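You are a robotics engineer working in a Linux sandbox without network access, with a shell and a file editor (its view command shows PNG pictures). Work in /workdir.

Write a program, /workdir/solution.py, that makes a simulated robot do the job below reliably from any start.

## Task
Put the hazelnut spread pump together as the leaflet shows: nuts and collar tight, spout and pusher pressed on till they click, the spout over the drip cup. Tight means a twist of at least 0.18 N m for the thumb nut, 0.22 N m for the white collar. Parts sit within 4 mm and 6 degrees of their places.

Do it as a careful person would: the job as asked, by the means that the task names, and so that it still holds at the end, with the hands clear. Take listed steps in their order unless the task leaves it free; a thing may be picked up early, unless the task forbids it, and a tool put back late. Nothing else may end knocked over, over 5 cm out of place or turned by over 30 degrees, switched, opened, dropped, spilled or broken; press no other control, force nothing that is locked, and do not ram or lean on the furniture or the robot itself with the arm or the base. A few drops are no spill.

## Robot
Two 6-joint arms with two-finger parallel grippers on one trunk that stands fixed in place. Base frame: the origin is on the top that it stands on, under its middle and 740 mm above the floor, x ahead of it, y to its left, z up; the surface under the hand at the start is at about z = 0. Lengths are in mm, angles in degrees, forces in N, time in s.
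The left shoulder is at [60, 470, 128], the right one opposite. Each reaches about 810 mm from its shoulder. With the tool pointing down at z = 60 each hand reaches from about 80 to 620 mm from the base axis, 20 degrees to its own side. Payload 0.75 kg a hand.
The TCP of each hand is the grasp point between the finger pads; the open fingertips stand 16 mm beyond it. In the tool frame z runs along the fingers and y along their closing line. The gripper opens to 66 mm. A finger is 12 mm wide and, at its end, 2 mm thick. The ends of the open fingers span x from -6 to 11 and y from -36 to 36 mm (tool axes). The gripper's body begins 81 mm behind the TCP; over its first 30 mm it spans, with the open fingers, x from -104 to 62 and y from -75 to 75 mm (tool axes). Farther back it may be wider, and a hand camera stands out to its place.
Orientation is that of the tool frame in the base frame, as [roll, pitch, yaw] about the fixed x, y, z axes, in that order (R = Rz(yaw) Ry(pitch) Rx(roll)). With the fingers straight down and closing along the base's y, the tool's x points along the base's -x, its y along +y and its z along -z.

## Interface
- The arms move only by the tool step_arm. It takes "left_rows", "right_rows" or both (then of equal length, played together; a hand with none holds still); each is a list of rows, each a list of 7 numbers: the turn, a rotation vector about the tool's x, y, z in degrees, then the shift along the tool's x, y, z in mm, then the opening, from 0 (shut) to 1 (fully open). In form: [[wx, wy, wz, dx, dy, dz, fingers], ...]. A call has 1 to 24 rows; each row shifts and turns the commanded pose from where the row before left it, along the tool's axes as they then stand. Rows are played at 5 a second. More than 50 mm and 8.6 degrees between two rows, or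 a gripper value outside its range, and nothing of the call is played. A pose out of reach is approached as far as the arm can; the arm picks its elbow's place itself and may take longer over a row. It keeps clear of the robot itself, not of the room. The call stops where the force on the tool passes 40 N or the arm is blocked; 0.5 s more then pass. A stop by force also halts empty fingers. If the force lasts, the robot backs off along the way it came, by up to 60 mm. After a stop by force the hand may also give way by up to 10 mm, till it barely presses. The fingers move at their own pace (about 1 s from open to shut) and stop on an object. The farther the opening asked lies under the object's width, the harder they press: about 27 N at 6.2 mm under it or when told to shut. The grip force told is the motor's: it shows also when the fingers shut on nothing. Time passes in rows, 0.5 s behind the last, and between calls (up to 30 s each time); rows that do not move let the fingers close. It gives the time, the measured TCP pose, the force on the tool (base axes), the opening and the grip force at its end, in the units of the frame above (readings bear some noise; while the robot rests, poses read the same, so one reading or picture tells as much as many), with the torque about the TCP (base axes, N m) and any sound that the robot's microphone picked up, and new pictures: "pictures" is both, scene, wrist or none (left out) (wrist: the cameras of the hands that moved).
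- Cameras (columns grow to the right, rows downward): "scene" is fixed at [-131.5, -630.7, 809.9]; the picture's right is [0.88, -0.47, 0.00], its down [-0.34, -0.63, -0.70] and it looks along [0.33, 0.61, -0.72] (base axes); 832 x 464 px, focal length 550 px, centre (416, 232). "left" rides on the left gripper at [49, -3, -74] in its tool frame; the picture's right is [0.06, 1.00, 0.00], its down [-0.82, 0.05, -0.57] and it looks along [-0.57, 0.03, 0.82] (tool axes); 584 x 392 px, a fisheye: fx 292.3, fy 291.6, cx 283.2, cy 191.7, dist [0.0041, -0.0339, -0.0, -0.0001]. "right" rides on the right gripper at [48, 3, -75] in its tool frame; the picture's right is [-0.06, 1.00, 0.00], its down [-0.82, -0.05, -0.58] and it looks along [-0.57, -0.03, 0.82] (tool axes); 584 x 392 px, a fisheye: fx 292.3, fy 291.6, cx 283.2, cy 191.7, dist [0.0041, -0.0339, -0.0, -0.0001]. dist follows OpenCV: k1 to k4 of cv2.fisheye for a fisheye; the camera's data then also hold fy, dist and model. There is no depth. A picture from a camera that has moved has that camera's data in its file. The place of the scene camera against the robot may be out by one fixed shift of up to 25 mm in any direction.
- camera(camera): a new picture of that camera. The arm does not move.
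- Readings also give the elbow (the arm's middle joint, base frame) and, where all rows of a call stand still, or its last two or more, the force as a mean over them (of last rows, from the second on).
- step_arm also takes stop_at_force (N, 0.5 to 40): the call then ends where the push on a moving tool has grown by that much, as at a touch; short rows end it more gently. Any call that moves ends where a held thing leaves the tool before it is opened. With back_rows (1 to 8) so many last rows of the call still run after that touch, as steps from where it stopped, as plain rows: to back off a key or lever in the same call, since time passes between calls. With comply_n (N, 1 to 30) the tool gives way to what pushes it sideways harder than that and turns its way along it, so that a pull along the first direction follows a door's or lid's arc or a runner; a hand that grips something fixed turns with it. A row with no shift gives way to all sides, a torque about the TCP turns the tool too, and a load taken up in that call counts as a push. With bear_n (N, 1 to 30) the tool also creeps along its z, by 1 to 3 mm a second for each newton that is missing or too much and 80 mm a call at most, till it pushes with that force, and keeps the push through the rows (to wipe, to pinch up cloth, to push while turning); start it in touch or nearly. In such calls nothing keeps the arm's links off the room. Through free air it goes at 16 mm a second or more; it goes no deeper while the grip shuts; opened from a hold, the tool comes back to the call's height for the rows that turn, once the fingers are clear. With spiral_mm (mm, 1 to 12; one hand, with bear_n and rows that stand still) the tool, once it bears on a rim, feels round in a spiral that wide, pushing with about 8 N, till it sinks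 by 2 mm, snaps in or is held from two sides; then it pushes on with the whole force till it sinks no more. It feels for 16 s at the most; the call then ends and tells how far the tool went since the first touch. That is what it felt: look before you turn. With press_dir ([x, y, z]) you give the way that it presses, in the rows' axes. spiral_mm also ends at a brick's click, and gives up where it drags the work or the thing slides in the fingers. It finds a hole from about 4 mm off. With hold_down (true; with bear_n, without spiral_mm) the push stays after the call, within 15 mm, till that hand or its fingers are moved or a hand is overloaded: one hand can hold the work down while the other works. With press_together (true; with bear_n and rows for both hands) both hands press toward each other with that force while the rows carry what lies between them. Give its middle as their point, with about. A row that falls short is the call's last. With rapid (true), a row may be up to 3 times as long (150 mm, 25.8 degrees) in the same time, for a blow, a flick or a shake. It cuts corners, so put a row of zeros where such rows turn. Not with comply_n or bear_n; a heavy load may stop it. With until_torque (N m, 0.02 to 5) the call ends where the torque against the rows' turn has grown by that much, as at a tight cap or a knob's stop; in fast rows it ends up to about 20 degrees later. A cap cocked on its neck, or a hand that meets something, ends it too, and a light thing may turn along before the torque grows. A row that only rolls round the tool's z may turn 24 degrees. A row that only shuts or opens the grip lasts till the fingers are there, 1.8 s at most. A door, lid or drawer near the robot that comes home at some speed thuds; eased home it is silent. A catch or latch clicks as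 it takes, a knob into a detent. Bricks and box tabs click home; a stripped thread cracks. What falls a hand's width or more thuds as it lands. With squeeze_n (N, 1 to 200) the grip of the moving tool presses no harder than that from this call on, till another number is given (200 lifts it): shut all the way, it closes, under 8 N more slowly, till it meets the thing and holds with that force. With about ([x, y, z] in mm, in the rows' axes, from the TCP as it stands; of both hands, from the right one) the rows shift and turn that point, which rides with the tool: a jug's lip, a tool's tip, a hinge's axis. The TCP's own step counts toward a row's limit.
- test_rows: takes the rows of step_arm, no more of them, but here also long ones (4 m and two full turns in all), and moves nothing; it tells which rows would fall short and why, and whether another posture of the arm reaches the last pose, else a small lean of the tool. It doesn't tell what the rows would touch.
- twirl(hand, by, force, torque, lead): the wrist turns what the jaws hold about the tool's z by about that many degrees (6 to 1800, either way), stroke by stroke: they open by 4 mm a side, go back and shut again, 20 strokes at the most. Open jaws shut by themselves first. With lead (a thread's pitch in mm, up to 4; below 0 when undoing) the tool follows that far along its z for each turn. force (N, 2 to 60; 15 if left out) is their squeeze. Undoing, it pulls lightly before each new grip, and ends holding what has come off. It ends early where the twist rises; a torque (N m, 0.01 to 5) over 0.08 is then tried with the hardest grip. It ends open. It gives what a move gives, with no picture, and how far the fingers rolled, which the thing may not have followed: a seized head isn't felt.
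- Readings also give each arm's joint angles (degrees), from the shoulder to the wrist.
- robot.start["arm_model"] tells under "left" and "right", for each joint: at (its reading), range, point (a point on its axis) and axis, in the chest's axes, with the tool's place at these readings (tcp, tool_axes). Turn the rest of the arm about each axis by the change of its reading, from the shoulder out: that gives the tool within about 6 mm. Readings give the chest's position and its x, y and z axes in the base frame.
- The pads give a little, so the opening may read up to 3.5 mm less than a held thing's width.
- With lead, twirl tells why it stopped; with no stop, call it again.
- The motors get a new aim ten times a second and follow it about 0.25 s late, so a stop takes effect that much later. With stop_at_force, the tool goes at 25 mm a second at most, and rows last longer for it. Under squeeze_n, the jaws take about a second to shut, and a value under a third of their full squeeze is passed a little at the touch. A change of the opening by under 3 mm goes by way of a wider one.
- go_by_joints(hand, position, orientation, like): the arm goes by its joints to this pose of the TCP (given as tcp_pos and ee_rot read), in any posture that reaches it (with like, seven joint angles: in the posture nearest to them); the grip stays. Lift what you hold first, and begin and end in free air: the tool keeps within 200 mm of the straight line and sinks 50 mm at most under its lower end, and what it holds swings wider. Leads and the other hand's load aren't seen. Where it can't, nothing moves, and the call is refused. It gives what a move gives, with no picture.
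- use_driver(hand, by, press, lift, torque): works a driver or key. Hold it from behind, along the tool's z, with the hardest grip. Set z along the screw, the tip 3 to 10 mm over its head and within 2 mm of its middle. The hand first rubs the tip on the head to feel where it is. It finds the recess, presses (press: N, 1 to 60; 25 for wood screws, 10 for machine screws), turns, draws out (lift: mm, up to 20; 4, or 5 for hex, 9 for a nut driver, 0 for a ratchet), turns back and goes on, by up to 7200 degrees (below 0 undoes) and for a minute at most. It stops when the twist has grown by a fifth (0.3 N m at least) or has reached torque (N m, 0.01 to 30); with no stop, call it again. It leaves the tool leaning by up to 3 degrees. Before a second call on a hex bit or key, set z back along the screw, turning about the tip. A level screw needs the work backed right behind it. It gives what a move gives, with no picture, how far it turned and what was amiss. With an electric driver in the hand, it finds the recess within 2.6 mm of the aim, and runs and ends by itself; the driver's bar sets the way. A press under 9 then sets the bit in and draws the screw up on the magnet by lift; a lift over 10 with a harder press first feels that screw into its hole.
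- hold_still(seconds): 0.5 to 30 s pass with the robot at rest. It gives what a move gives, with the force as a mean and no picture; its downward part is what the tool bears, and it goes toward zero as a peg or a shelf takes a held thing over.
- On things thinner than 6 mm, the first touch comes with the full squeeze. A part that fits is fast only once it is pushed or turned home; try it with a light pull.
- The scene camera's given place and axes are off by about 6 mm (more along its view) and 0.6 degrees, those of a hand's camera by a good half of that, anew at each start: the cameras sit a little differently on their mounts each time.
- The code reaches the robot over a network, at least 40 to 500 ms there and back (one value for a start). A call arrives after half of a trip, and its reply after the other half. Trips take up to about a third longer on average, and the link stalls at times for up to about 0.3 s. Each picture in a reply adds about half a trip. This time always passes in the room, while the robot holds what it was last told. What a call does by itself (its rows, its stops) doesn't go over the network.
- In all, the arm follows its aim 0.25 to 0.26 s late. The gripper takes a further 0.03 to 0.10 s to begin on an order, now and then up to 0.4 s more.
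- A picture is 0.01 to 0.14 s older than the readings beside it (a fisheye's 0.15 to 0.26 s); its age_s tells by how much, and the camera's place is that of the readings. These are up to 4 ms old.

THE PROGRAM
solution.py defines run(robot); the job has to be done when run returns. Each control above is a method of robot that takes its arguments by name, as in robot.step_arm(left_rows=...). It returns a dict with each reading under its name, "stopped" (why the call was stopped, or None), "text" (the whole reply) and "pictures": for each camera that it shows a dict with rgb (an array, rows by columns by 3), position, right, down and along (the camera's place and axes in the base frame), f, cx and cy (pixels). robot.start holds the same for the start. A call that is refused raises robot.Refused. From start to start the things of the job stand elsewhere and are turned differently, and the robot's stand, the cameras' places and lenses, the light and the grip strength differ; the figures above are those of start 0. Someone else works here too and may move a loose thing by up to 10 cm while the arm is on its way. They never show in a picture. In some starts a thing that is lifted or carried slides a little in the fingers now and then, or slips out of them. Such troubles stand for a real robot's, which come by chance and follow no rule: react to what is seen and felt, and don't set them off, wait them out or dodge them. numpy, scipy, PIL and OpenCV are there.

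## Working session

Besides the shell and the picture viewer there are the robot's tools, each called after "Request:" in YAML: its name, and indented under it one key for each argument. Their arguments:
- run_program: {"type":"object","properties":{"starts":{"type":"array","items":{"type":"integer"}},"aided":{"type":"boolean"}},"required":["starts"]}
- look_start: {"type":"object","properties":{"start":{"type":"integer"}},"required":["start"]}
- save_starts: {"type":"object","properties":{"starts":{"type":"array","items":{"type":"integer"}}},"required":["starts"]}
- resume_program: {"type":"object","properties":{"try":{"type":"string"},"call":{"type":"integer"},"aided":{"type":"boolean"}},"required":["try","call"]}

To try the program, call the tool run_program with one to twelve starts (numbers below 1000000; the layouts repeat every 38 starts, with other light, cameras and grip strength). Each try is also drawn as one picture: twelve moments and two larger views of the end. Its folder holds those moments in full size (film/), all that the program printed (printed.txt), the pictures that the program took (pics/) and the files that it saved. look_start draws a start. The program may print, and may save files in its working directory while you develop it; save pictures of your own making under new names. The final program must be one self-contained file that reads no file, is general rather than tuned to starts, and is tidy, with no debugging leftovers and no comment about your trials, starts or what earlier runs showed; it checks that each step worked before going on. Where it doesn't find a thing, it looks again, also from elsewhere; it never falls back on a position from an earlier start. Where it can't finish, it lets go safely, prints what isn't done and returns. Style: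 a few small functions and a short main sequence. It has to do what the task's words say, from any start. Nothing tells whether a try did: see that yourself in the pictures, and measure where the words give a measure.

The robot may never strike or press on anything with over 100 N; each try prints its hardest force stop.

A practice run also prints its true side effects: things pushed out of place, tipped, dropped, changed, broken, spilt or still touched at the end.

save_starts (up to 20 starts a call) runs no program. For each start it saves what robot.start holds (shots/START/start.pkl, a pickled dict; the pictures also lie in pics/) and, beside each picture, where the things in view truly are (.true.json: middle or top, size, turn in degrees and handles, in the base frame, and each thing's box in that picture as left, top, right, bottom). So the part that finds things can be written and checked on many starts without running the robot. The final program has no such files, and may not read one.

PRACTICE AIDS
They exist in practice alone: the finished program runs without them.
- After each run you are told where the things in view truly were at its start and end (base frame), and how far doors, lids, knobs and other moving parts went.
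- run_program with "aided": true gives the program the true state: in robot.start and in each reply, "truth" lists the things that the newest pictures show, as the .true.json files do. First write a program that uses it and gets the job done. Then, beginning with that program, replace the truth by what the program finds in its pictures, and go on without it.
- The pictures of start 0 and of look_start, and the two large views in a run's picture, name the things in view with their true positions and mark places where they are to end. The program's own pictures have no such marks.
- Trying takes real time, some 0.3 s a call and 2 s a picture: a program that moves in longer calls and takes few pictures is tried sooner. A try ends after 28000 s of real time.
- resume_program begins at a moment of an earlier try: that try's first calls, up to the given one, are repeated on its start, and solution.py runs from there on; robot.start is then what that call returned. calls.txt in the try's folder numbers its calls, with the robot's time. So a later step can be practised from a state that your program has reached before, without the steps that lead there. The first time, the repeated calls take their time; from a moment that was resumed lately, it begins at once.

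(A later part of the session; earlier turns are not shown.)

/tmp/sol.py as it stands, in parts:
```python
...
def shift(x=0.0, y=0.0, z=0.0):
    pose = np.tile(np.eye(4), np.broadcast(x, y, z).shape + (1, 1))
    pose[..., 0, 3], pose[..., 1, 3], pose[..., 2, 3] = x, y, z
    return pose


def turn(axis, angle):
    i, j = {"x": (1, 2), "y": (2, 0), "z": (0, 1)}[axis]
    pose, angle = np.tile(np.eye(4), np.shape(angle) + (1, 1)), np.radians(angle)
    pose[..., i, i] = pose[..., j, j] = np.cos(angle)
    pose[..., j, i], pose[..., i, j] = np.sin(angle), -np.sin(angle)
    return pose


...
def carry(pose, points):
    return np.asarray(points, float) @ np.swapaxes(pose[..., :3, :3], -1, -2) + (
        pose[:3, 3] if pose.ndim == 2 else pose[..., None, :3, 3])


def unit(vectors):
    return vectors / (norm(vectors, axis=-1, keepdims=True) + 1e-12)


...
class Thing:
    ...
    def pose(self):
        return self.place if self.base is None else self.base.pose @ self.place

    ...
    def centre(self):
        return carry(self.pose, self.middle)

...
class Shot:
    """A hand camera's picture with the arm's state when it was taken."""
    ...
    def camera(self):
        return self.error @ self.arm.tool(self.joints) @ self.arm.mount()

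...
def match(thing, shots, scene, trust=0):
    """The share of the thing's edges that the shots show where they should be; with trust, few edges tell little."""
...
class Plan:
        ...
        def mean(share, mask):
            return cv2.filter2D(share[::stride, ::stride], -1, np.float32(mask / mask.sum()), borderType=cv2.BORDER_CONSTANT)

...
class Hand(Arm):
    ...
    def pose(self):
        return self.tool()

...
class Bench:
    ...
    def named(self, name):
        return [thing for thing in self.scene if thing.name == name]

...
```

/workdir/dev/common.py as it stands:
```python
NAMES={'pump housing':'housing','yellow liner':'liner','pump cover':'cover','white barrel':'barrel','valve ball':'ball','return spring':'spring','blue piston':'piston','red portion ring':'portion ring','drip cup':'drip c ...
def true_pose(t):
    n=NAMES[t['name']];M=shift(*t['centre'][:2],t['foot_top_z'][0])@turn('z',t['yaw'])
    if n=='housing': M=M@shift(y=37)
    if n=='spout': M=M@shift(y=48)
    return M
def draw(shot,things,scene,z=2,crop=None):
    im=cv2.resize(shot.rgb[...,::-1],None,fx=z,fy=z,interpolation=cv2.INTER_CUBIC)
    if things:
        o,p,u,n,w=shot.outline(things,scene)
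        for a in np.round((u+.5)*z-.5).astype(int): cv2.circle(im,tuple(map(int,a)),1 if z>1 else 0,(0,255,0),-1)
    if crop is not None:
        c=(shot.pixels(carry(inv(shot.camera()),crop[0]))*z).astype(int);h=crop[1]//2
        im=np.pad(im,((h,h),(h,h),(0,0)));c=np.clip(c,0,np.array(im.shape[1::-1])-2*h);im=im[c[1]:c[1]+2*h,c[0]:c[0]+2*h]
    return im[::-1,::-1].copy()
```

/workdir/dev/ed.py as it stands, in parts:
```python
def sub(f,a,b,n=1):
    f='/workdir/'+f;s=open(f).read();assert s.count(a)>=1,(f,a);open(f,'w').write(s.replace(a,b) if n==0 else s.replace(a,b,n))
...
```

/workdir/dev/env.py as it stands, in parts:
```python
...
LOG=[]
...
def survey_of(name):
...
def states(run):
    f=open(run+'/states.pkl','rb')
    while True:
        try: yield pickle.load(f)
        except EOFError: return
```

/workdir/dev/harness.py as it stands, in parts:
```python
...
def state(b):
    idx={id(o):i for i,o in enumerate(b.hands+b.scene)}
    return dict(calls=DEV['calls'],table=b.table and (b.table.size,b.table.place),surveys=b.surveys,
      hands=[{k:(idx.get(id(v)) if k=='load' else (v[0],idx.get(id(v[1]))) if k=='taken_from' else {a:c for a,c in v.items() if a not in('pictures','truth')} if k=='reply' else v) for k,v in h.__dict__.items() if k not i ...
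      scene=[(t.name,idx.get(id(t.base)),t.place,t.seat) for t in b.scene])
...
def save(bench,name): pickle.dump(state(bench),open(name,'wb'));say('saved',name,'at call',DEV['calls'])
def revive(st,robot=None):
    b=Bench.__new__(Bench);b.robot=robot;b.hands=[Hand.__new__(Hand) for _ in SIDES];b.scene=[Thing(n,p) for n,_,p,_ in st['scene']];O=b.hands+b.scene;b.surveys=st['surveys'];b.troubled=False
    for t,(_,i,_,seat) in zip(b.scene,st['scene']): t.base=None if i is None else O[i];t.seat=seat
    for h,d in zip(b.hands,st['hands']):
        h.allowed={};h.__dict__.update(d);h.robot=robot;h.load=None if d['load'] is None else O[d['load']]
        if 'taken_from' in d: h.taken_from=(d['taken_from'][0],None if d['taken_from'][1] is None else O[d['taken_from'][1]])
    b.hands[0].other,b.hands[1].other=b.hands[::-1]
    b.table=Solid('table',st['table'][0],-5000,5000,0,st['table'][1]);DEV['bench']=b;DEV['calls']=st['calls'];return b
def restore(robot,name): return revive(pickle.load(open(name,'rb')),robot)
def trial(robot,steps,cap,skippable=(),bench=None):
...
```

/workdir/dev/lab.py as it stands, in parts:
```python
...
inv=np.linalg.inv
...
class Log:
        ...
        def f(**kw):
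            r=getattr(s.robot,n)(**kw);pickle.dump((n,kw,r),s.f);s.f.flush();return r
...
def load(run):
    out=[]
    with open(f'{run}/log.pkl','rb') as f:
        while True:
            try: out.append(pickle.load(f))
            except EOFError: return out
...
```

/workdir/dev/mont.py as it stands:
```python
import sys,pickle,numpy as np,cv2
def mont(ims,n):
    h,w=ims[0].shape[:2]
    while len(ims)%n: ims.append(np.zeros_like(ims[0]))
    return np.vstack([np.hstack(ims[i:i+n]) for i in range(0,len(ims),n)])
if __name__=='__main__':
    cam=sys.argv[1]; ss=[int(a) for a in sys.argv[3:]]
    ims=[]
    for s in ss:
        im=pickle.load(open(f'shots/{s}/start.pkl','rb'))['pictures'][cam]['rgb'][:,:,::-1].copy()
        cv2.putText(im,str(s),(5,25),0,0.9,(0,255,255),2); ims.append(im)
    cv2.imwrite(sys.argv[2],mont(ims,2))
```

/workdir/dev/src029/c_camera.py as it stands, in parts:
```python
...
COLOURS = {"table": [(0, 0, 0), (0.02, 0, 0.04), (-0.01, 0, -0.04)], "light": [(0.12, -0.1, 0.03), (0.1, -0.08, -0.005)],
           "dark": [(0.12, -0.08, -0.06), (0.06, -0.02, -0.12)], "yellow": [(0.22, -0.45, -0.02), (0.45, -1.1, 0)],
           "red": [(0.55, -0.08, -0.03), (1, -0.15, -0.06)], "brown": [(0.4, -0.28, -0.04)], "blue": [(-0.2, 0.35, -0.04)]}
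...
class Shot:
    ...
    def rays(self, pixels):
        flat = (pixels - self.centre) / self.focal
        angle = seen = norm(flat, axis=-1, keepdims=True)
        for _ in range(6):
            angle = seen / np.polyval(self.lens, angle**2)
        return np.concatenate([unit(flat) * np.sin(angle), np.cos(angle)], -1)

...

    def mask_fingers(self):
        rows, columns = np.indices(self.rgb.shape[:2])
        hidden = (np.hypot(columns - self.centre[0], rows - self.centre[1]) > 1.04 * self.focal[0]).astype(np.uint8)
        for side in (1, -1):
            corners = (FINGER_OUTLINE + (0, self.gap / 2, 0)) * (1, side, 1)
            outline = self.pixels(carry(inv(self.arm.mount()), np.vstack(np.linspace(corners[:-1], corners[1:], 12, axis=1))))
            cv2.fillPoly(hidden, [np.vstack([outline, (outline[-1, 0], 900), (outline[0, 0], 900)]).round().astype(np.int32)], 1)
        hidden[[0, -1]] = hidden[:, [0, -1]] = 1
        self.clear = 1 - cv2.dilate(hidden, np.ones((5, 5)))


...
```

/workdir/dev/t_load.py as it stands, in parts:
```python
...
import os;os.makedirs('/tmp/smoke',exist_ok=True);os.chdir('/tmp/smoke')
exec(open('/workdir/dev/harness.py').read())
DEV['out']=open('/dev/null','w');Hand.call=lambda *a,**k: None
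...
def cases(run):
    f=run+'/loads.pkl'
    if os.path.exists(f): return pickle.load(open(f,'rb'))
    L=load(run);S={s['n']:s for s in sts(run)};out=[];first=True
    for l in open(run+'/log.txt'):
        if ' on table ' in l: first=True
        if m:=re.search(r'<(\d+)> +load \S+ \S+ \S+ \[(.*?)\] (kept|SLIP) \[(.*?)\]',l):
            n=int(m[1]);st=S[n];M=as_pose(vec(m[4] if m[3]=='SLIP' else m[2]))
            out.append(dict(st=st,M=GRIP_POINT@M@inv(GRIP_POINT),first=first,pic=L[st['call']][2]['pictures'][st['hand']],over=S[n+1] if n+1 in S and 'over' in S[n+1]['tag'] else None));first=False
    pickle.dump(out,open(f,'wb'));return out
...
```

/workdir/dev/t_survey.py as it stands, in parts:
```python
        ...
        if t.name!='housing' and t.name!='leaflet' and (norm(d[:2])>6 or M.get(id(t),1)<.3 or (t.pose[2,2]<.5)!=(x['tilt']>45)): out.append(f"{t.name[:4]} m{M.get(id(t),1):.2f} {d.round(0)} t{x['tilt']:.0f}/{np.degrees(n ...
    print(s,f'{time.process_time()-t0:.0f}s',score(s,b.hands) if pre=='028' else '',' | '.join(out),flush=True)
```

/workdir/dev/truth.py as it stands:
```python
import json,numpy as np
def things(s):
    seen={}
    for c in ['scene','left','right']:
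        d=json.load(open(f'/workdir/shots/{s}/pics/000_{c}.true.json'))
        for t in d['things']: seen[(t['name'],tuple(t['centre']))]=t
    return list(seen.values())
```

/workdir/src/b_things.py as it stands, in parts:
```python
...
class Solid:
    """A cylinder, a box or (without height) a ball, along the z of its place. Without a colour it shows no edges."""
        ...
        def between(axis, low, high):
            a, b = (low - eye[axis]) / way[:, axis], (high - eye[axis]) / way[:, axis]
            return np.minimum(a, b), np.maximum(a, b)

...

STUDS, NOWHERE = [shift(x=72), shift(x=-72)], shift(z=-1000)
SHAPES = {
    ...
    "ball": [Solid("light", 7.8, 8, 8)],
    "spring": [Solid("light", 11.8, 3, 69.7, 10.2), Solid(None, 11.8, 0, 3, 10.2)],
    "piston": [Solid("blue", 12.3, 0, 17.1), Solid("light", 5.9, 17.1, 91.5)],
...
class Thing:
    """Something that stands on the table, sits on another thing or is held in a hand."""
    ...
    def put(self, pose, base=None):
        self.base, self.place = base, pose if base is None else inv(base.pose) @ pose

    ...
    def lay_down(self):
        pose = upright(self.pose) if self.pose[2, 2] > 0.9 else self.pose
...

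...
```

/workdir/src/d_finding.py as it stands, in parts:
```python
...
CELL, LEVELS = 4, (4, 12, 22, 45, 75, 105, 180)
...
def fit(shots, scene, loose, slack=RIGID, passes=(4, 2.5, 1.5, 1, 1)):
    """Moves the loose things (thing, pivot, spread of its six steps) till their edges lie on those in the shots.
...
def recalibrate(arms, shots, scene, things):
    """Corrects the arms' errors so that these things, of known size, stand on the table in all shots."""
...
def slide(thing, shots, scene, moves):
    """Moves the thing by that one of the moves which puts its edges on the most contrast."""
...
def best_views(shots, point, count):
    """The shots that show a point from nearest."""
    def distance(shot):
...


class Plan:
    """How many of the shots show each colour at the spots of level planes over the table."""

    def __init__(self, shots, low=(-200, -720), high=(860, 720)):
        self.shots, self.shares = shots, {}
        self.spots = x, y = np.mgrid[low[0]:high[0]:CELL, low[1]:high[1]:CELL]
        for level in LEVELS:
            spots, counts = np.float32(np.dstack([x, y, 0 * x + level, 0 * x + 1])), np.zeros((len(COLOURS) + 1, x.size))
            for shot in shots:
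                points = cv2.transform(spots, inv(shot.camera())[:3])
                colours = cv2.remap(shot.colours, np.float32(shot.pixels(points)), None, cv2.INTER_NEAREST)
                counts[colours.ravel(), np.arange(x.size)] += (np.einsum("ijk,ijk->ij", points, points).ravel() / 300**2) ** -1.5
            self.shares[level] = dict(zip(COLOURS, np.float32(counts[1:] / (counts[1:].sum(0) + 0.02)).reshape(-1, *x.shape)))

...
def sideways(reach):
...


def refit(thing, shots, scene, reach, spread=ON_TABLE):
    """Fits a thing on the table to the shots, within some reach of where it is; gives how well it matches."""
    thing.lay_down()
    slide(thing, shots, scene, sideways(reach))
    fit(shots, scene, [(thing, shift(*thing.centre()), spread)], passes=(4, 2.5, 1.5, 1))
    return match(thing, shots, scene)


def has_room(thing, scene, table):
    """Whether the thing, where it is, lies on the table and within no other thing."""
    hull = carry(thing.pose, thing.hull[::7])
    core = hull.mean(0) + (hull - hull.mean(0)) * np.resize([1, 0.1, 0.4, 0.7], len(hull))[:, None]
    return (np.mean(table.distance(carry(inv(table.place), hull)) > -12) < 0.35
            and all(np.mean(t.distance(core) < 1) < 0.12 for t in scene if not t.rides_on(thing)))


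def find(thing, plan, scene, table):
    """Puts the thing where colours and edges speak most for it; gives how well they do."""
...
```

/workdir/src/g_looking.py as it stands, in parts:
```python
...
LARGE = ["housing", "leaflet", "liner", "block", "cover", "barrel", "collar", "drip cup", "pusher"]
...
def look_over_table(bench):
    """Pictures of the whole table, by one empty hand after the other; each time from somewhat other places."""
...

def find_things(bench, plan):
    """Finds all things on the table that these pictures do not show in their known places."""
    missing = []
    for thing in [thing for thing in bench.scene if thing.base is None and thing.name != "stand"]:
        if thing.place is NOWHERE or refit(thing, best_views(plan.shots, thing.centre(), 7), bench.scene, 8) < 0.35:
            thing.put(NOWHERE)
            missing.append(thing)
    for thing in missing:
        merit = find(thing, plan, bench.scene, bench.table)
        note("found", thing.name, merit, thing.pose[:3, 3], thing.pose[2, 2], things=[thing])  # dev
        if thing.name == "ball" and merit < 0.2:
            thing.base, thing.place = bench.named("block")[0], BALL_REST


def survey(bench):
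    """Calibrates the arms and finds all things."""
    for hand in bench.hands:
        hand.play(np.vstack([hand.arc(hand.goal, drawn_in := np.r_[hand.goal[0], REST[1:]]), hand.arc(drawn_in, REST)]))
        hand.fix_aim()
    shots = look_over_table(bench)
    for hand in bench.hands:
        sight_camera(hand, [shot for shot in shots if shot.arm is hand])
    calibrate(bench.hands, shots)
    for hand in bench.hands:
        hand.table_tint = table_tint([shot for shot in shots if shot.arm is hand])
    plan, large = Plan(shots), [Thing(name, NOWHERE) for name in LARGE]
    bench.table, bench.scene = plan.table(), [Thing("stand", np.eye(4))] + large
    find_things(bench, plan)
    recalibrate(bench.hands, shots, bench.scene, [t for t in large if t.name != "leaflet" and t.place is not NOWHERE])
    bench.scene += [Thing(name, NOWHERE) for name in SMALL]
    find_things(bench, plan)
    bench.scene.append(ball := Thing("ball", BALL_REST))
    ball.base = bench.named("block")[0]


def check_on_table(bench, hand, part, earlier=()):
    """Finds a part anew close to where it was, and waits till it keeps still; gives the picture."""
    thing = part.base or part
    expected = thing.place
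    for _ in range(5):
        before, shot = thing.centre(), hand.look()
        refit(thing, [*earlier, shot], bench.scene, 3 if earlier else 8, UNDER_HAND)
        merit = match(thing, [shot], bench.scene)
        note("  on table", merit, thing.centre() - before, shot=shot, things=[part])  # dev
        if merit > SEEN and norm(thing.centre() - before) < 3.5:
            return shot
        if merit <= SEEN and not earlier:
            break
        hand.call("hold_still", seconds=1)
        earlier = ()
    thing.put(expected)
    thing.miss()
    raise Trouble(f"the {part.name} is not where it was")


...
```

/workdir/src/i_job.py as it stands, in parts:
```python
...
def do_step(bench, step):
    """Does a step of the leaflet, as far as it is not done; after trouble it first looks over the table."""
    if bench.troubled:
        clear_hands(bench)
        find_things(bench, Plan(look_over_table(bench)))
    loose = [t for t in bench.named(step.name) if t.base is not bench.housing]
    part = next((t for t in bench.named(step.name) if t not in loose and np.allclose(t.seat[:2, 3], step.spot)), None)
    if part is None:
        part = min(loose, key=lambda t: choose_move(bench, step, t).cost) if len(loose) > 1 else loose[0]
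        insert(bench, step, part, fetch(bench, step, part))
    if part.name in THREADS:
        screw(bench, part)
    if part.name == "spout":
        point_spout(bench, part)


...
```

View /tmp/a.png

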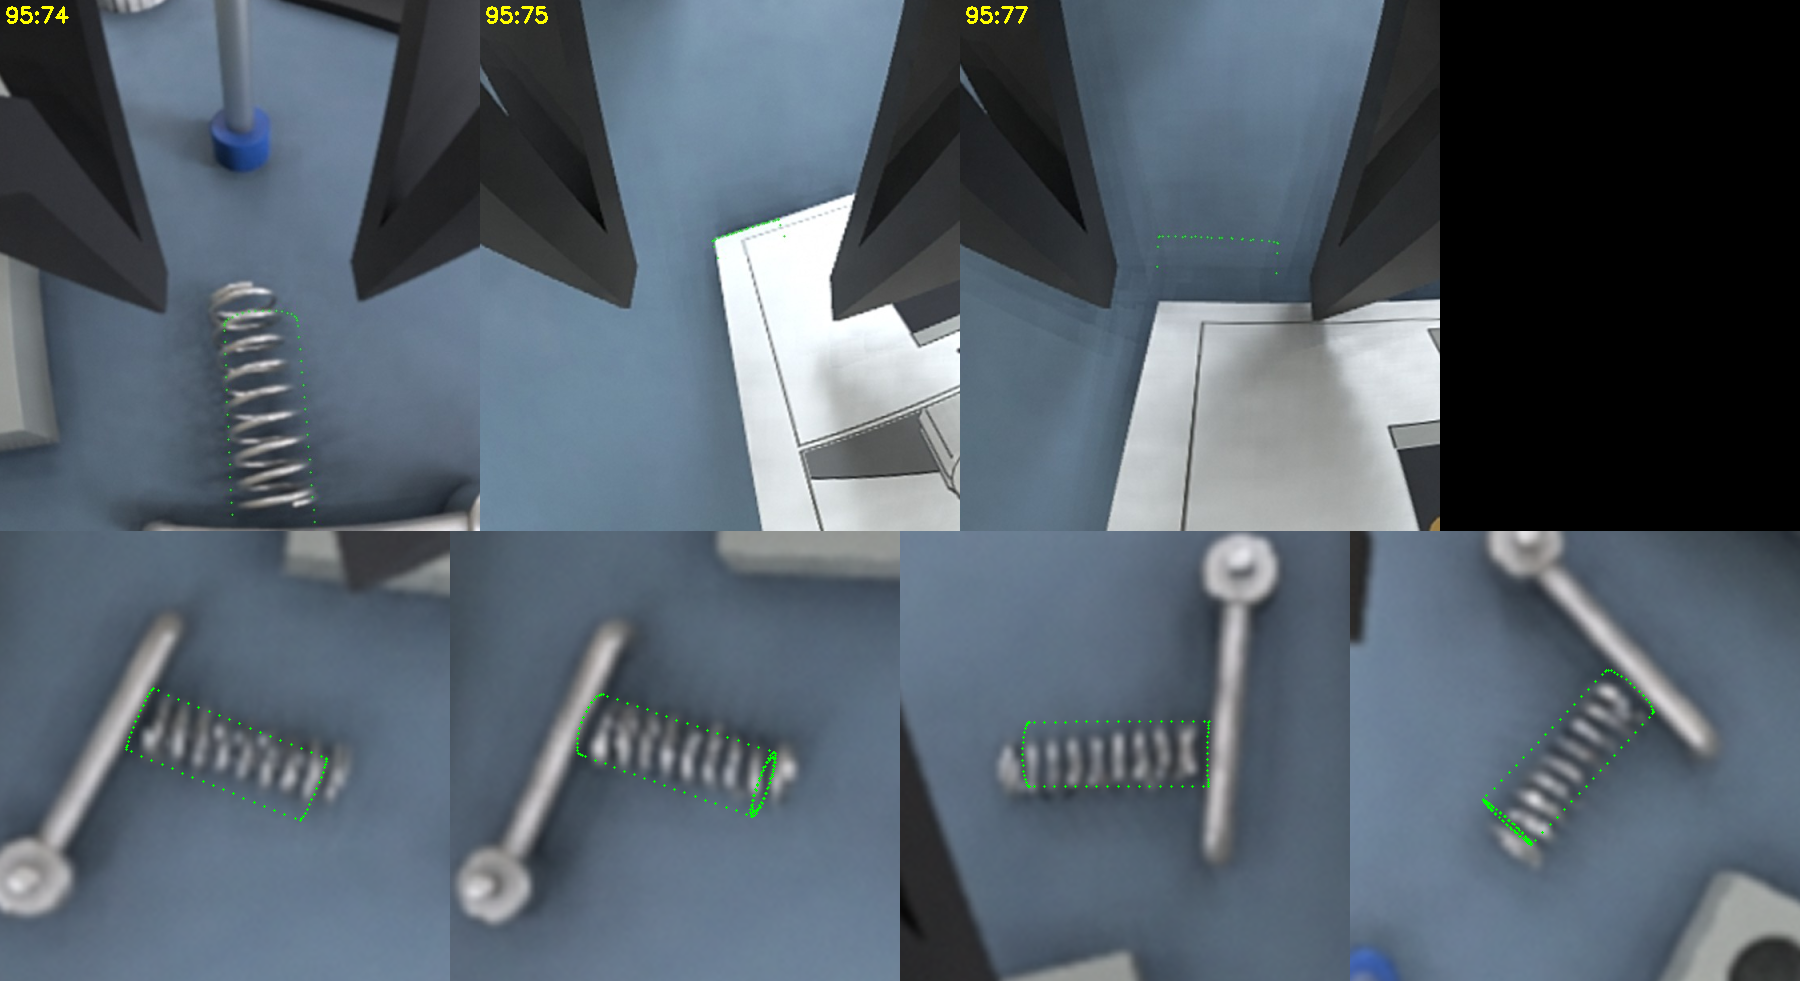

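```bash
cd /workdir/dev; OMP_NUM_THREADS=1 python3 - <<'E'
from env import *
import re
src=open('harness.py').read();exec(src[src.index('def revive'):src.index('def restore')]);DEV={}
C=[]
for run in sorted(glob.glob('/workdir/runs/031*')+glob.glob('/workdir/runs/029*')):
    S={s['n']:s for s in states(run)};on=False;want=[]
    for l in open(run+'/log.txt'):
        if '] ==' in l: on='spring' in l
        if on and (m:=re.search(r'<(\d+)> +(on table|load|over)',l)): want.append(S[int(m[1])])
    if want:
        L=load(run)
        for st in want: C.append((run[-12:],st,L[st['call']][2]['pictures'][st['hand']]))
pickle.dump(C,open('cache/springs.pkl','wb'));print(len(C))
I=[]
for name,st,pic in C:
    if st['tag'].strip()!='on table' and st['tag'].strip()!='load': continue
    b=revive(st);h=[x for x in b.hands if x.name==st['hand']][0];sh=Shot(h,pic);sp=b.named('spring')[0]
    v=unit(carry(inv(sp.pose),sh.camera()[:3,3])-sp.middle);I.append((abs(v[2]),name,st['n'],draw(sh,[],b.scene,3,(sp.centre(),600))))
I.sort(key=lambda x:x[0]);print([(round(a,2),n,k) for a,n,k,_ in I[:14]])
J=[x[3] for x in I if 'start95' not in x[1] or x[2]==74][:12:2]
cv2.imwrite('/tmp/a.png',np.vstack([np.hstack(J[:3]),np.hstack(J[3:6])]))
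E
```

```text
148
[(np.float64(0.12), '/031_start95', 74), (np.float64(0.17), '/031_start95', 75), (np.float64(0.17), '/031_start95', 76), (np.float64(0.26), '/029_start67', 91), (np.float64(0.26), '/029_start67', 88), (np.float64(0.26), '/029_start67', 89), (np.float64(0.26), '/029_start67', 87), (np.float64(0.28), '/029_start67', 86), (np.float64(0.31), '/031_start95', 77), (np.float64(0.36), '/031_start95', 78), (np.float64(0.58), '031_start105', 80), (np.float64(0.58), '031_start105', 81), (np.float64(0.59), '031_start105', 79), (np.float64(0.7), '/029_start67', 85)]
```

View /tmp/a.png

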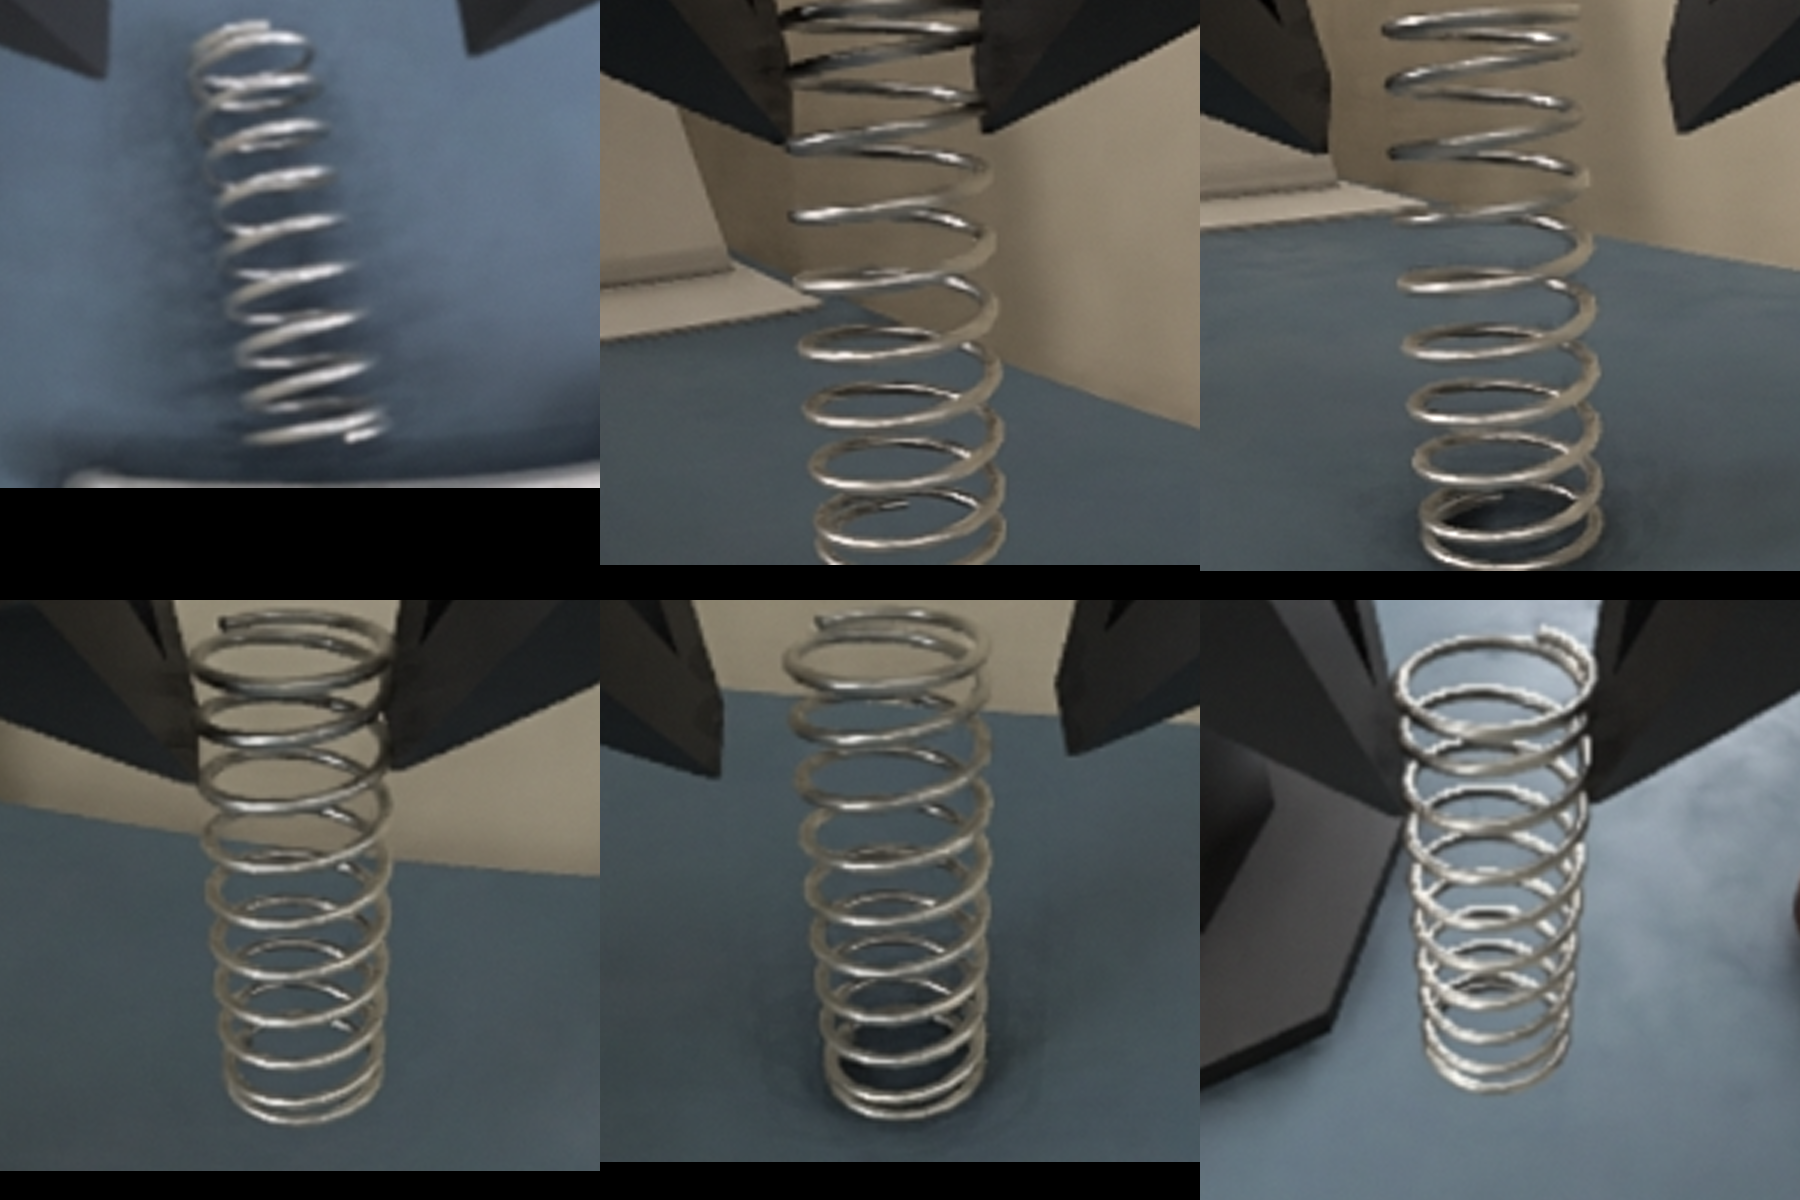

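```bash
cd /workdir/dev; cat > t_coil.py <<'E'
from env import *
from scipy.optimize import minimize
src=open('harness.py').read();exec(src[src.index('def revive'):src.index('def restore')]);DEV={}
C=pickle.load(open('cache/springs.pkl','rb'))
P=np.array([10,1,8.05,1.8,10.9,.9])
class Coil(Solid):
    def edges(self,eye):
        N,e,p,q,r,w=P;t=np.linspace(-N/2,N/2,200);a=2*np.pi*t
        z=35+q*t+(p-q)*np.clip(t,e-N/2,N/2-e);wire=np.c_[-r*np.sin(a),r*np.cos(a),z];steps=np.gradient(wire,axis=0);aside=w*unit(np.cross(steps,wire-eye))
        return np.vstack([np.c_[wire+s*aside,steps] for s in (1,-1)])
    def hides(self,eye,points): return np.zeros(len(points),bool)
SHAPES['spring']=[Coil('light',11.8,0,70)]
X=[]
for name,st,pic in C:
    if st['tag'].strip()!='load': continue
    b=revive(st);h=[x for x in b.hands if x.name==st['hand']][0];sh=Shot(h,pic);sp=b.named('spring')[0]
    v=unit(carry(inv(sp.pose),sh.camera()[:3,3])-sp.middle);X.append((abs(v[2]),sh,sp,b))
X=sorted(X,key=lambda x:x[0])[:9]
def refine(sh,sp,n=1): fit([sh],[sp],[(sp,sp.pose@shift(z=35),(2,2,20,1,1,1))],passes=(2.5,1.5,1)[-n:]);return match(sp,[sh],[sp])
for _,sh,sp,b in X:
    s=sp.place;R=[]
    for a in range(0,360,30): sp.place=s@turn('z',a);R.append((refine(sh,sp,3),sp.place))
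    m,sp.place=max(R,key=lambda r:r[0]);print(np.round([r[0] for r in R],2))
def merit():
    out=[]
    for _,sh,sp,b in X: s=sp.place;out.append(refine(sh,sp,2));sp.new=sp.place;sp.place=s
    return np.mean(out)
best=merit()
for it in range(3):
    for i,d in zip((2,1,3,4,5,0),(.06,.15,.4,.15,.1,.2)):
        for sg in (1,-1):
            while True:
                P[i]+=sg*d/(1+it);m=merit()
                if m>best:
                    best=m
                    for x in X: x[2].place=x[2].new
                else: P[i]-=sg*d/(1+it);break
    print(P,best)
J=[draw(sh,[sp],[sp],3,(sp.centre(),600)) for _,sh,sp,b in X[::3]];cv2.imwrite('/tmp/a.png',np.hstack(J))
E
OMP_NUM_THREADS=1 python3 t_coil.py
```

```text
[0.19 0.22 0.22 0.19 0.2  0.19 0.2  0.25 0.22 0.21 0.25 0.26]
[0.34 0.33 0.3  0.25 0.22 0.21 0.23 0.35 0.37 0.37 0.46 0.49]
[0.4  0.4  0.39 0.32 0.28 0.28 0.3  0.36 0.4  0.36 0.52 0.52]
[0.39 0.33 0.31 0.26 0.23 0.29 0.34 0.35 0.35 0.42 0.48 0.47]
[0.41 0.34 0.32 0.27 0.27 0.29 0.34 0.34 0.34 0.43 0.46 0.46]
[0.46 0.42 0.36 0.36 0.34 0.35 0.38 0.36 0.39 0.42 0.45 0.44]
[0.24 0.24 0.19 0.2  0.2  0.18 0.19 0.2  0.21 0.22 0.22 0.24]
[0.45 0.45 0.44 0.37 0.35 0.35 0.32 0.33 0.34 0.32 0.34 0.37]
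[0.45 0.44 0.38 0.35 0.37 0.33 0.34 0.37 0.35 0.37 0.41 0.44]
[10.    1.    8.05  2.2  10.9   0.7 ] 0.4420143098391546
[10.    1.    8.05  2.   10.9   0.75] 0.4437991145842825
[10.    1.    8.05  2.   10.9   0.75] 0.4437991145842825
```

View /tmp/a.png

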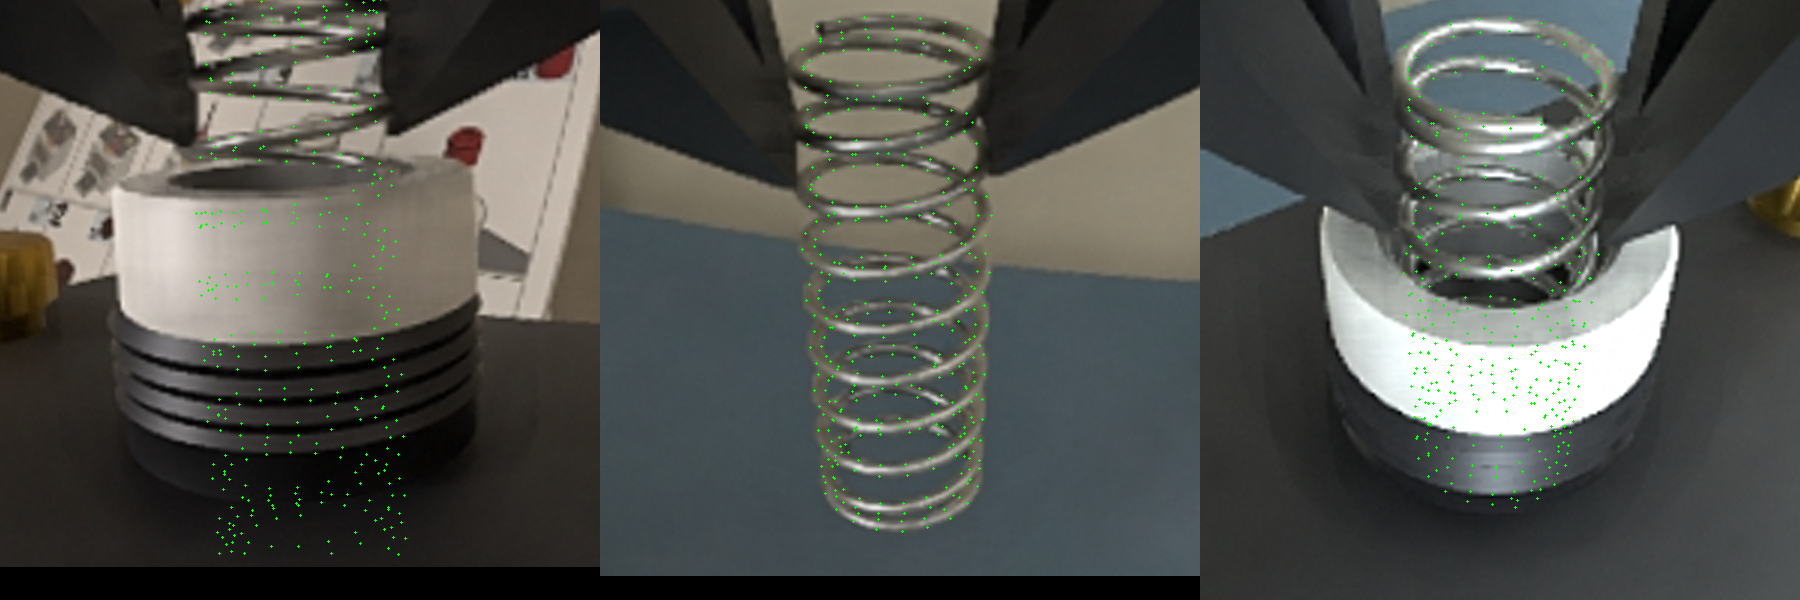

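```bash
cd /workdir/dev; python3 - <<'E'
from ed import *
sub('src/b_things.py','''STUDS, NOWHERE =''','''class Coil(Solid):
    """The spring: ten turns of wire, the first and the last one closed. It hides nothing."""

    def edges(self, eye):
        turns = np.linspace(-5, 5, 161)
        wire = np.c_[-10.9 * np.sin(2 * np.pi * turns), 10.9 * np.cos(2 * np.pi * turns), 35 + 2 * turns + 6.05 * turns.clip(-4, 4)]
        steps = np.gradient(wire, axis=0)
        return np.vstack([np.c_[wire + half * unit(np.cross(steps, wire - eye)), steps] for half in (0.75, -0.75)])

    def hides(self, eye, points):
        return np.zeros(len(points), bool)


STUDS, NOWHERE =''')
sub('src/b_things.py','''[Solid("light", 11.8, 3, 69.7, 10.2), Solid(None, 11.8, 0, 3, 10.2)]''','''[Coil("light", 11.8, 0, 70)]''')
between('src/d_finding.py','''    thing.lay_down()
    slide(thing''','def has_room','''    thing.lay_down()
    fits = []
    for pose in thing.pose @ turn("z", np.arange(0, 360, 60 if thing.name == "spring" else 360)):
        thing.put(pose)
        slide(thing, shots, scene, sideways(reach))
        fit(shots, scene, [(thing, shift(*thing.centre()), spread)], passes=(4, 2.5, 1.5, 1))
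        fits.append((match(thing, shots, scene), thing.pose))
    merit, thing.place = max(fits, key=lambda f: f[0])
    return merit


''')
E
cat > t_spring.py <<'E'
from env import *
for name in sys.argv[1:]:
    arms,S,scene,table,T=survey_of(name);t0=time.process_time()
    plan=Plan(S);sp=[t for t in scene if t.name=='spring'][0];X=[t for t in T if 'spring' in t['name']];old=sp.centre();sp.put(NOWHERE);LOG.clear()
    m=find(sp,plan,scene,table);c=X[0]['centre']
    print(name,f'{time.process_time()-t0:.0f}s',round(m,2),'old',(old-c).round(0),'new',(sp.centre()-c).round(0),' '.join(f"{'T' if norm(carry(p,sp.middle)-c)<12 else 'f'}{t}:{l:.2f},{m:.2f}" for n,t,l,m,p in LOG),flush=True)
E
export OMP_NUM_THREADS=1; python3 t_spring.py 031_95 031_77 031_79 031_80 031_82 031_85 031_86 > /tmp/o1 & python3 t_spring.py 029_57 031_101 031_103 031_105 031_110 031_112 029_39 > /tmp/o2; wait; cat /tmp/o1 /tmp/o2
```

```text
031_95 50s 0.28 old [-2.  7.  1.] new [1. 7. 1.] f0:0.43,0.26 f0:0.40,0.20 f0:0.39,0.24 f0:0.36,0.18 f0:0.36,0.20 f0:0.29,0.11 f90:0.55,0.33 f90:0.55,0.34 T90:0.54,0.38 f90:0.53,0.38 f90:0.39,0.00 f90:0.39,0.00
031_77 37s 0.3 old [7. 2. 0.] new [ 8.  1. -0.] T0:0.67,0.37 f0:0.35,0.13 f0:0.34,0.15 f90:0.41,0.35 f90:0.41,0.00 f90:0.41,0.00 f90:0.39,0.37 f90:0.34,0.19 f90:0.34,0.19
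031_79 37s 0.32 old [1. 6. 0.] new [-1.  5. -0.] T0:0.67,0.39 f0:0.41,0.16 f0:0.32,0.16 f90:0.44,0.00 f90:0.40,0.00 f90:0.40,0.00 f90:0.37,0.00 f90:0.34,0.23 f90:0.34,0.23
031_80 48s 0.32 old [-2.  0.  0.] new [-1. -2. -0.] T0:0.61,0.41 f0:0.36,0.15 f0:0.34,0.14 f0:0.33,0.13 f0:0.32,0.14 f0:0.30,0.00 f90:0.40,0.00 f90:0.38,0.00 f90:0.34,0.27 f90:0.27,0.11 f90:0.27,0.00 f90:0.27,0.00
031_82 33s 0.31 old [-1. -0.  0.] new [-1. -1. -0.] T0:0.69,0.38 f0:0.38,0.13 f0:0.32,0.13 f90:0.35,0.26 f90:0.35,0.26 f90:0.29,0.00 f90:0.29,0.00 f90:0.26,0.00 f90:0.25,0.10
031_85 45s 0.24 old [ 5. -1.  0.] new [377. 578. -23.] T0:0.63,0.30 f0:0.36,0.00 f0:0.33,0.12 f0:0.30,0.12 f0:0.29,0.11 f90:0.42,0.38 f90:0.36,0.19 f90:0.36,0.19 f90:0.35,0.00 f90:0.35,0.00 f90:0.33,0.16
031_86 38s 0.25 old [ 2. -1.  0.] new [ 2. -3. -0.] T0:0.52,0.35 f0:0.38,0.17 f0:0.34,0.18 f0:0.30,0.16 f90:0.37,0.23 f90:0.37,0.23 f90:0.29,0.19 f90:0.29,0.19 f90:0.28,0.00 f90:0.25,0.15
029_57 48s 0.33 old [246. 603.   1.] new [ 1. 12.  1.] f0:0.40,0.19 f0:0.39,0.28 f0:0.37,0.19 f0:0.36,0.17 f0:0.32,0.32 f0:0.30,0.11 f90:0.48,0.47 f90:0.48,0.46 f90:0.48,0.45 T90:0.46,0.45 f90:0.43,0.32 f90:0.38,0.21
031_101 38s 0.28 old [8. 1. 0.] new [ 8. -1. -0.] T0:0.67,0.35 f0:0.38,0.16 f0:0.32,0.16 f90:0.30,0.00 f90:0.28,0.22 f90:0.28,0.00 f90:0.27,0.00 f90:0.27,0.00 f90:0.25,0.16
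031_103 38s 0.28 old [ 5. -1.  0.] new [ 5. -2. -0.] T0:0.65,0.35 f0:0.40,0.18 f0:0.32,0.13 f0:0.32,0.16 f90:0.37,0.19 f90:0.37,0.19 f90:0.32,0.35 f90:0.25,0.00 f90:0.24,0.40 f90:0.24,0.00
031_105 50s 0.28 old [ 3. -4.  0.] new [ 5. -4. -0.] T0:0.56,0.37 f0:0.39,0.17 f0:0.33,0.16 f0:0.32,0.17 f0:0.26,0.17 f0:0.25,0.13 f90:0.38,0.36 f90:0.35,0.26 f90:0.35,0.26 f90:0.32,0.19 f90:0.32,0.20 f90:0.31,0.00
031_110 43s 0.32 old [-3.  3.  0.] new [-2.  4. -0.] T0:0.68,0.39 f0:0.40,0.00 f0:0.37,0.15 f0:0.34,0.13 f90:0.40,0.00 f90:0.36,0.29 f90:0.35,0.00 f90:0.27,0.18 f90:0.27,0.18 f90:0.24,0.58
031_112 44s 0.28 old [-2. -3.  0.] new [-0. -2. -0.] T0:0.60,0.36 f0:0.38,0.18 f0:0.37,0.17 f0:0.34,0.14 f0:0.28,0.13 f90:0.41,0.35 f90:0.36,0.00 f90:0.35,0.00 f90:0.34,0.22 f90:0.34,0.22 f90:0.30,0.21
029_39 33s 0.3 old [7. 1. 0.] new [ 7. -0. -0.] T0:0.68,0.36 f0:0.35,0.13 f0:0.35,0.15 f90:0.42,0.34 f90:0.41,0.28 f90:0.40,0.00 f90:0.40,0.37 f90:0.35,0.20 f90:0.35,0.20
```

```bash
cd /workdir/dev; python3 - <<'E'
from ed import *
between('src/b_things.py','class Coil','STUDS, NOWHERE','''class Coil(Solid):
    """The spring: a tube from afar; from near by, ten turns of wire that hide nothing, the first and the last one closed."""

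    def edges(self, eye):
        if norm(eye - (0, 0, 35)) > 200:
            return super().edges(eye)
        turns = np.linspace(-5, 5, 161)
        wire = np.c_[-10.9 * np.sin(2 * np.pi * turns), 10.9 * np.cos(2 * np.pi * turns), 35 + 2 * turns + 6.05 * turns.clip(-4, 4)]
        steps = np.gradient(wire, axis=0)
        return np.vstack([np.c_[wire + half * unit(np.cross(steps, wire - eye)), steps] for half in (0.75, -0.75)])

    def hides(self, eye, points):
        return super().hides(eye, points) & (norm(eye - (0, 0, 35)) > 200)


''')
sub('src/b_things.py','''[Coil("light", 11.8, 0, 70)]''','''[Coil("light", 11.8, 0.5, 69.5, 10.2)]''')
sub('src/d_finding.py','60 if thing.name == "spring" else 360','60 if thing.name == "spring" and len(shots) < 3 else 360')
sub('src/c_camera.py','''    def mask_fingers(self):''','''    def colours_beside(self, things):
        """The colours, 0 also where these things show."""
        camera, pixels = self.camera(), np.dstack(np.indices(self.clear.shape)[::-1])[1::3, 1::3]
        ends, free = carry(camera, 2000 * self.rays(pixels.reshape(-1, 2))), np.ones(pixels.shape[:2], np.uint8)
        for thing in things:
            free.flat[thing.hides(camera[:3, 3], ends)] = 0
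        return self.colours * cv2.resize(cv2.erode(free, None), self.clear.shape[::-1], interpolation=cv2.INTER_NEAREST)

    def mask_fingers(self):''')
between('src/d_finding.py','''    """How many of the shots show''','''                counts[colours''','''    """How many of the shots show each colour at the spots of level planes over the table, the known things apart."""

    def __init__(self, shots, known):
        self.shots, self.shares, pictures = shots, {}, [shot.colours_beside(known) for shot in shots]
        self.spots = x, y = np.mgrid[-200:860:CELL, -720:720:CELL]
        for level in LEVELS:
            spots, counts = np.float32(np.dstack([x, y, 0 * x + level, 0 * x + 1])), np.zeros((len(COLOURS) + 1, x.size))
            for shot, picture in zip(shots, pictures):
                points = cv2.transform(spots, inv(shot.camera())[:3])
                colours = cv2.remap(picture, np.float32(shot.pixels(points)), None, cv2.INTER_NEAREST)
''')
between('src/g_looking.py','def find_things','''        merit = find(''','''def find_things(bench, shots):
    """Finds all things on the table that these pictures do not show in their known places."""
    things = [thing for thing in bench.scene if thing.name != "stand"]
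    for thing in things:
        if thing.base is None and thing.place is not NOWHERE and refit(thing, best_views(shots, thing.centre(), 7), bench.scene, 8) < 0.35:
            thing.put(NOWHERE)
    plan = Plan(shots, [thing for thing in things if thing.pose[2, 3] > -100])
    bench.table = bench.table or plan.table()
    for thing in [thing for thing in things if thing.place is NOWHERE]:
''')
between('src/g_looking.py','''    plan, large = Plan''','''    recalibrate(''','''    large = [Thing(name, NOWHERE) for name in LARGE]
    bench.table, bench.scene = None, [Thing("stand", np.eye(4))] + large
    find_things(bench, shots)
''')
sub('src/g_looking.py','find_things(bench, plan)','find_things(bench, shots)')
sub('src/i_job.py','find_things(bench, Plan(look_over_table(bench)))','find_things(bench, look_over_table(bench))')
sub('dev/t_spring.py',"plan=Plan(S);","plan=Plan(S,[t for t in scene if t.name in LARGE]);")
E
export OMP_NUM_THREADS=1; python3 t_spring.py 031_95 031_77 031_79 031_80 031_82 031_85 031_86 > /tmp/o1 & python3 t_spring.py 029_57 031_101 031_103 031_105 031_110 031_112 029_39 > /tmp/o2; wait; cat /tmp/o1 /tmp/o2
```

```text
031_95 10s 0.22 old [-2.  7.  1.] new [0. 4. 1.] f0:0.43,0.20 f0:0.39,0.21 T90:0.56,0.27 T90:0.56,0.29 T90:0.54,0.27 T90:0.54,0.26 f90:0.43,0.21 f90:0.36,0.20
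031_77 7s 0.44 old [7. 2. 0.] new [ 8.  1. -0.] T0:0.67,0.54
031_79 7s 0.46 old [1. 6. 0.] new [ 2.  6. -0.] T0:0.67,0.56
031_80 7s 0.44 old [-2.  0.  0.] new [-1.  0. -0.] T0:0.61,0.56
031_82 7s 0.44 old [-1. -0.  0.] new [-1. -0. -0.] T0:0.69,0.54
031_85 7s 0.43 old [ 5. -1.  0.] new [ 5. -1. -0.] T0:0.63,0.54
031_86 7s 0.45 old [ 2. -1.  0.] new [ 2. -1. -0.] T0:0.63,0.57
029_57 12s 0.24 old [246. 603.   1.] new [-2.  4.  1.] f0:0.39,0.25 f0:0.32,0.24 f0:0.21,0.15 T90:0.50,0.32 T90:0.50,0.34 T90:0.49,0.32 T90:0.49,0.31 f90:0.34,0.00 f90:0.32,0.22
031_101 7s 0.39 old [8. 1. 0.] new [ 8.  1. -0.] T0:0.67,0.48
031_103 7s 0.45 old [ 5. -1.  0.] new [ 5. -1. -0.] T0:0.65,0.56
031_105 8s 0.41 old [ 3. -4. -0.] new [ 3. -4. -0.] T0:0.56,0.54 f0:0.25,0.13
031_110 7s 0.46 old [-3.  3.  0.] new [-2.  3. -0.] T0:0.68,0.56
031_112 6s 0.43 old [-2. -3.  0.] new [-2. -3. -0.] T0:0.64,0.54
029_39 7s 0.45 old [7. 1. 0.] new [ 8.  1. -0.] T0:0.68,0.55
```

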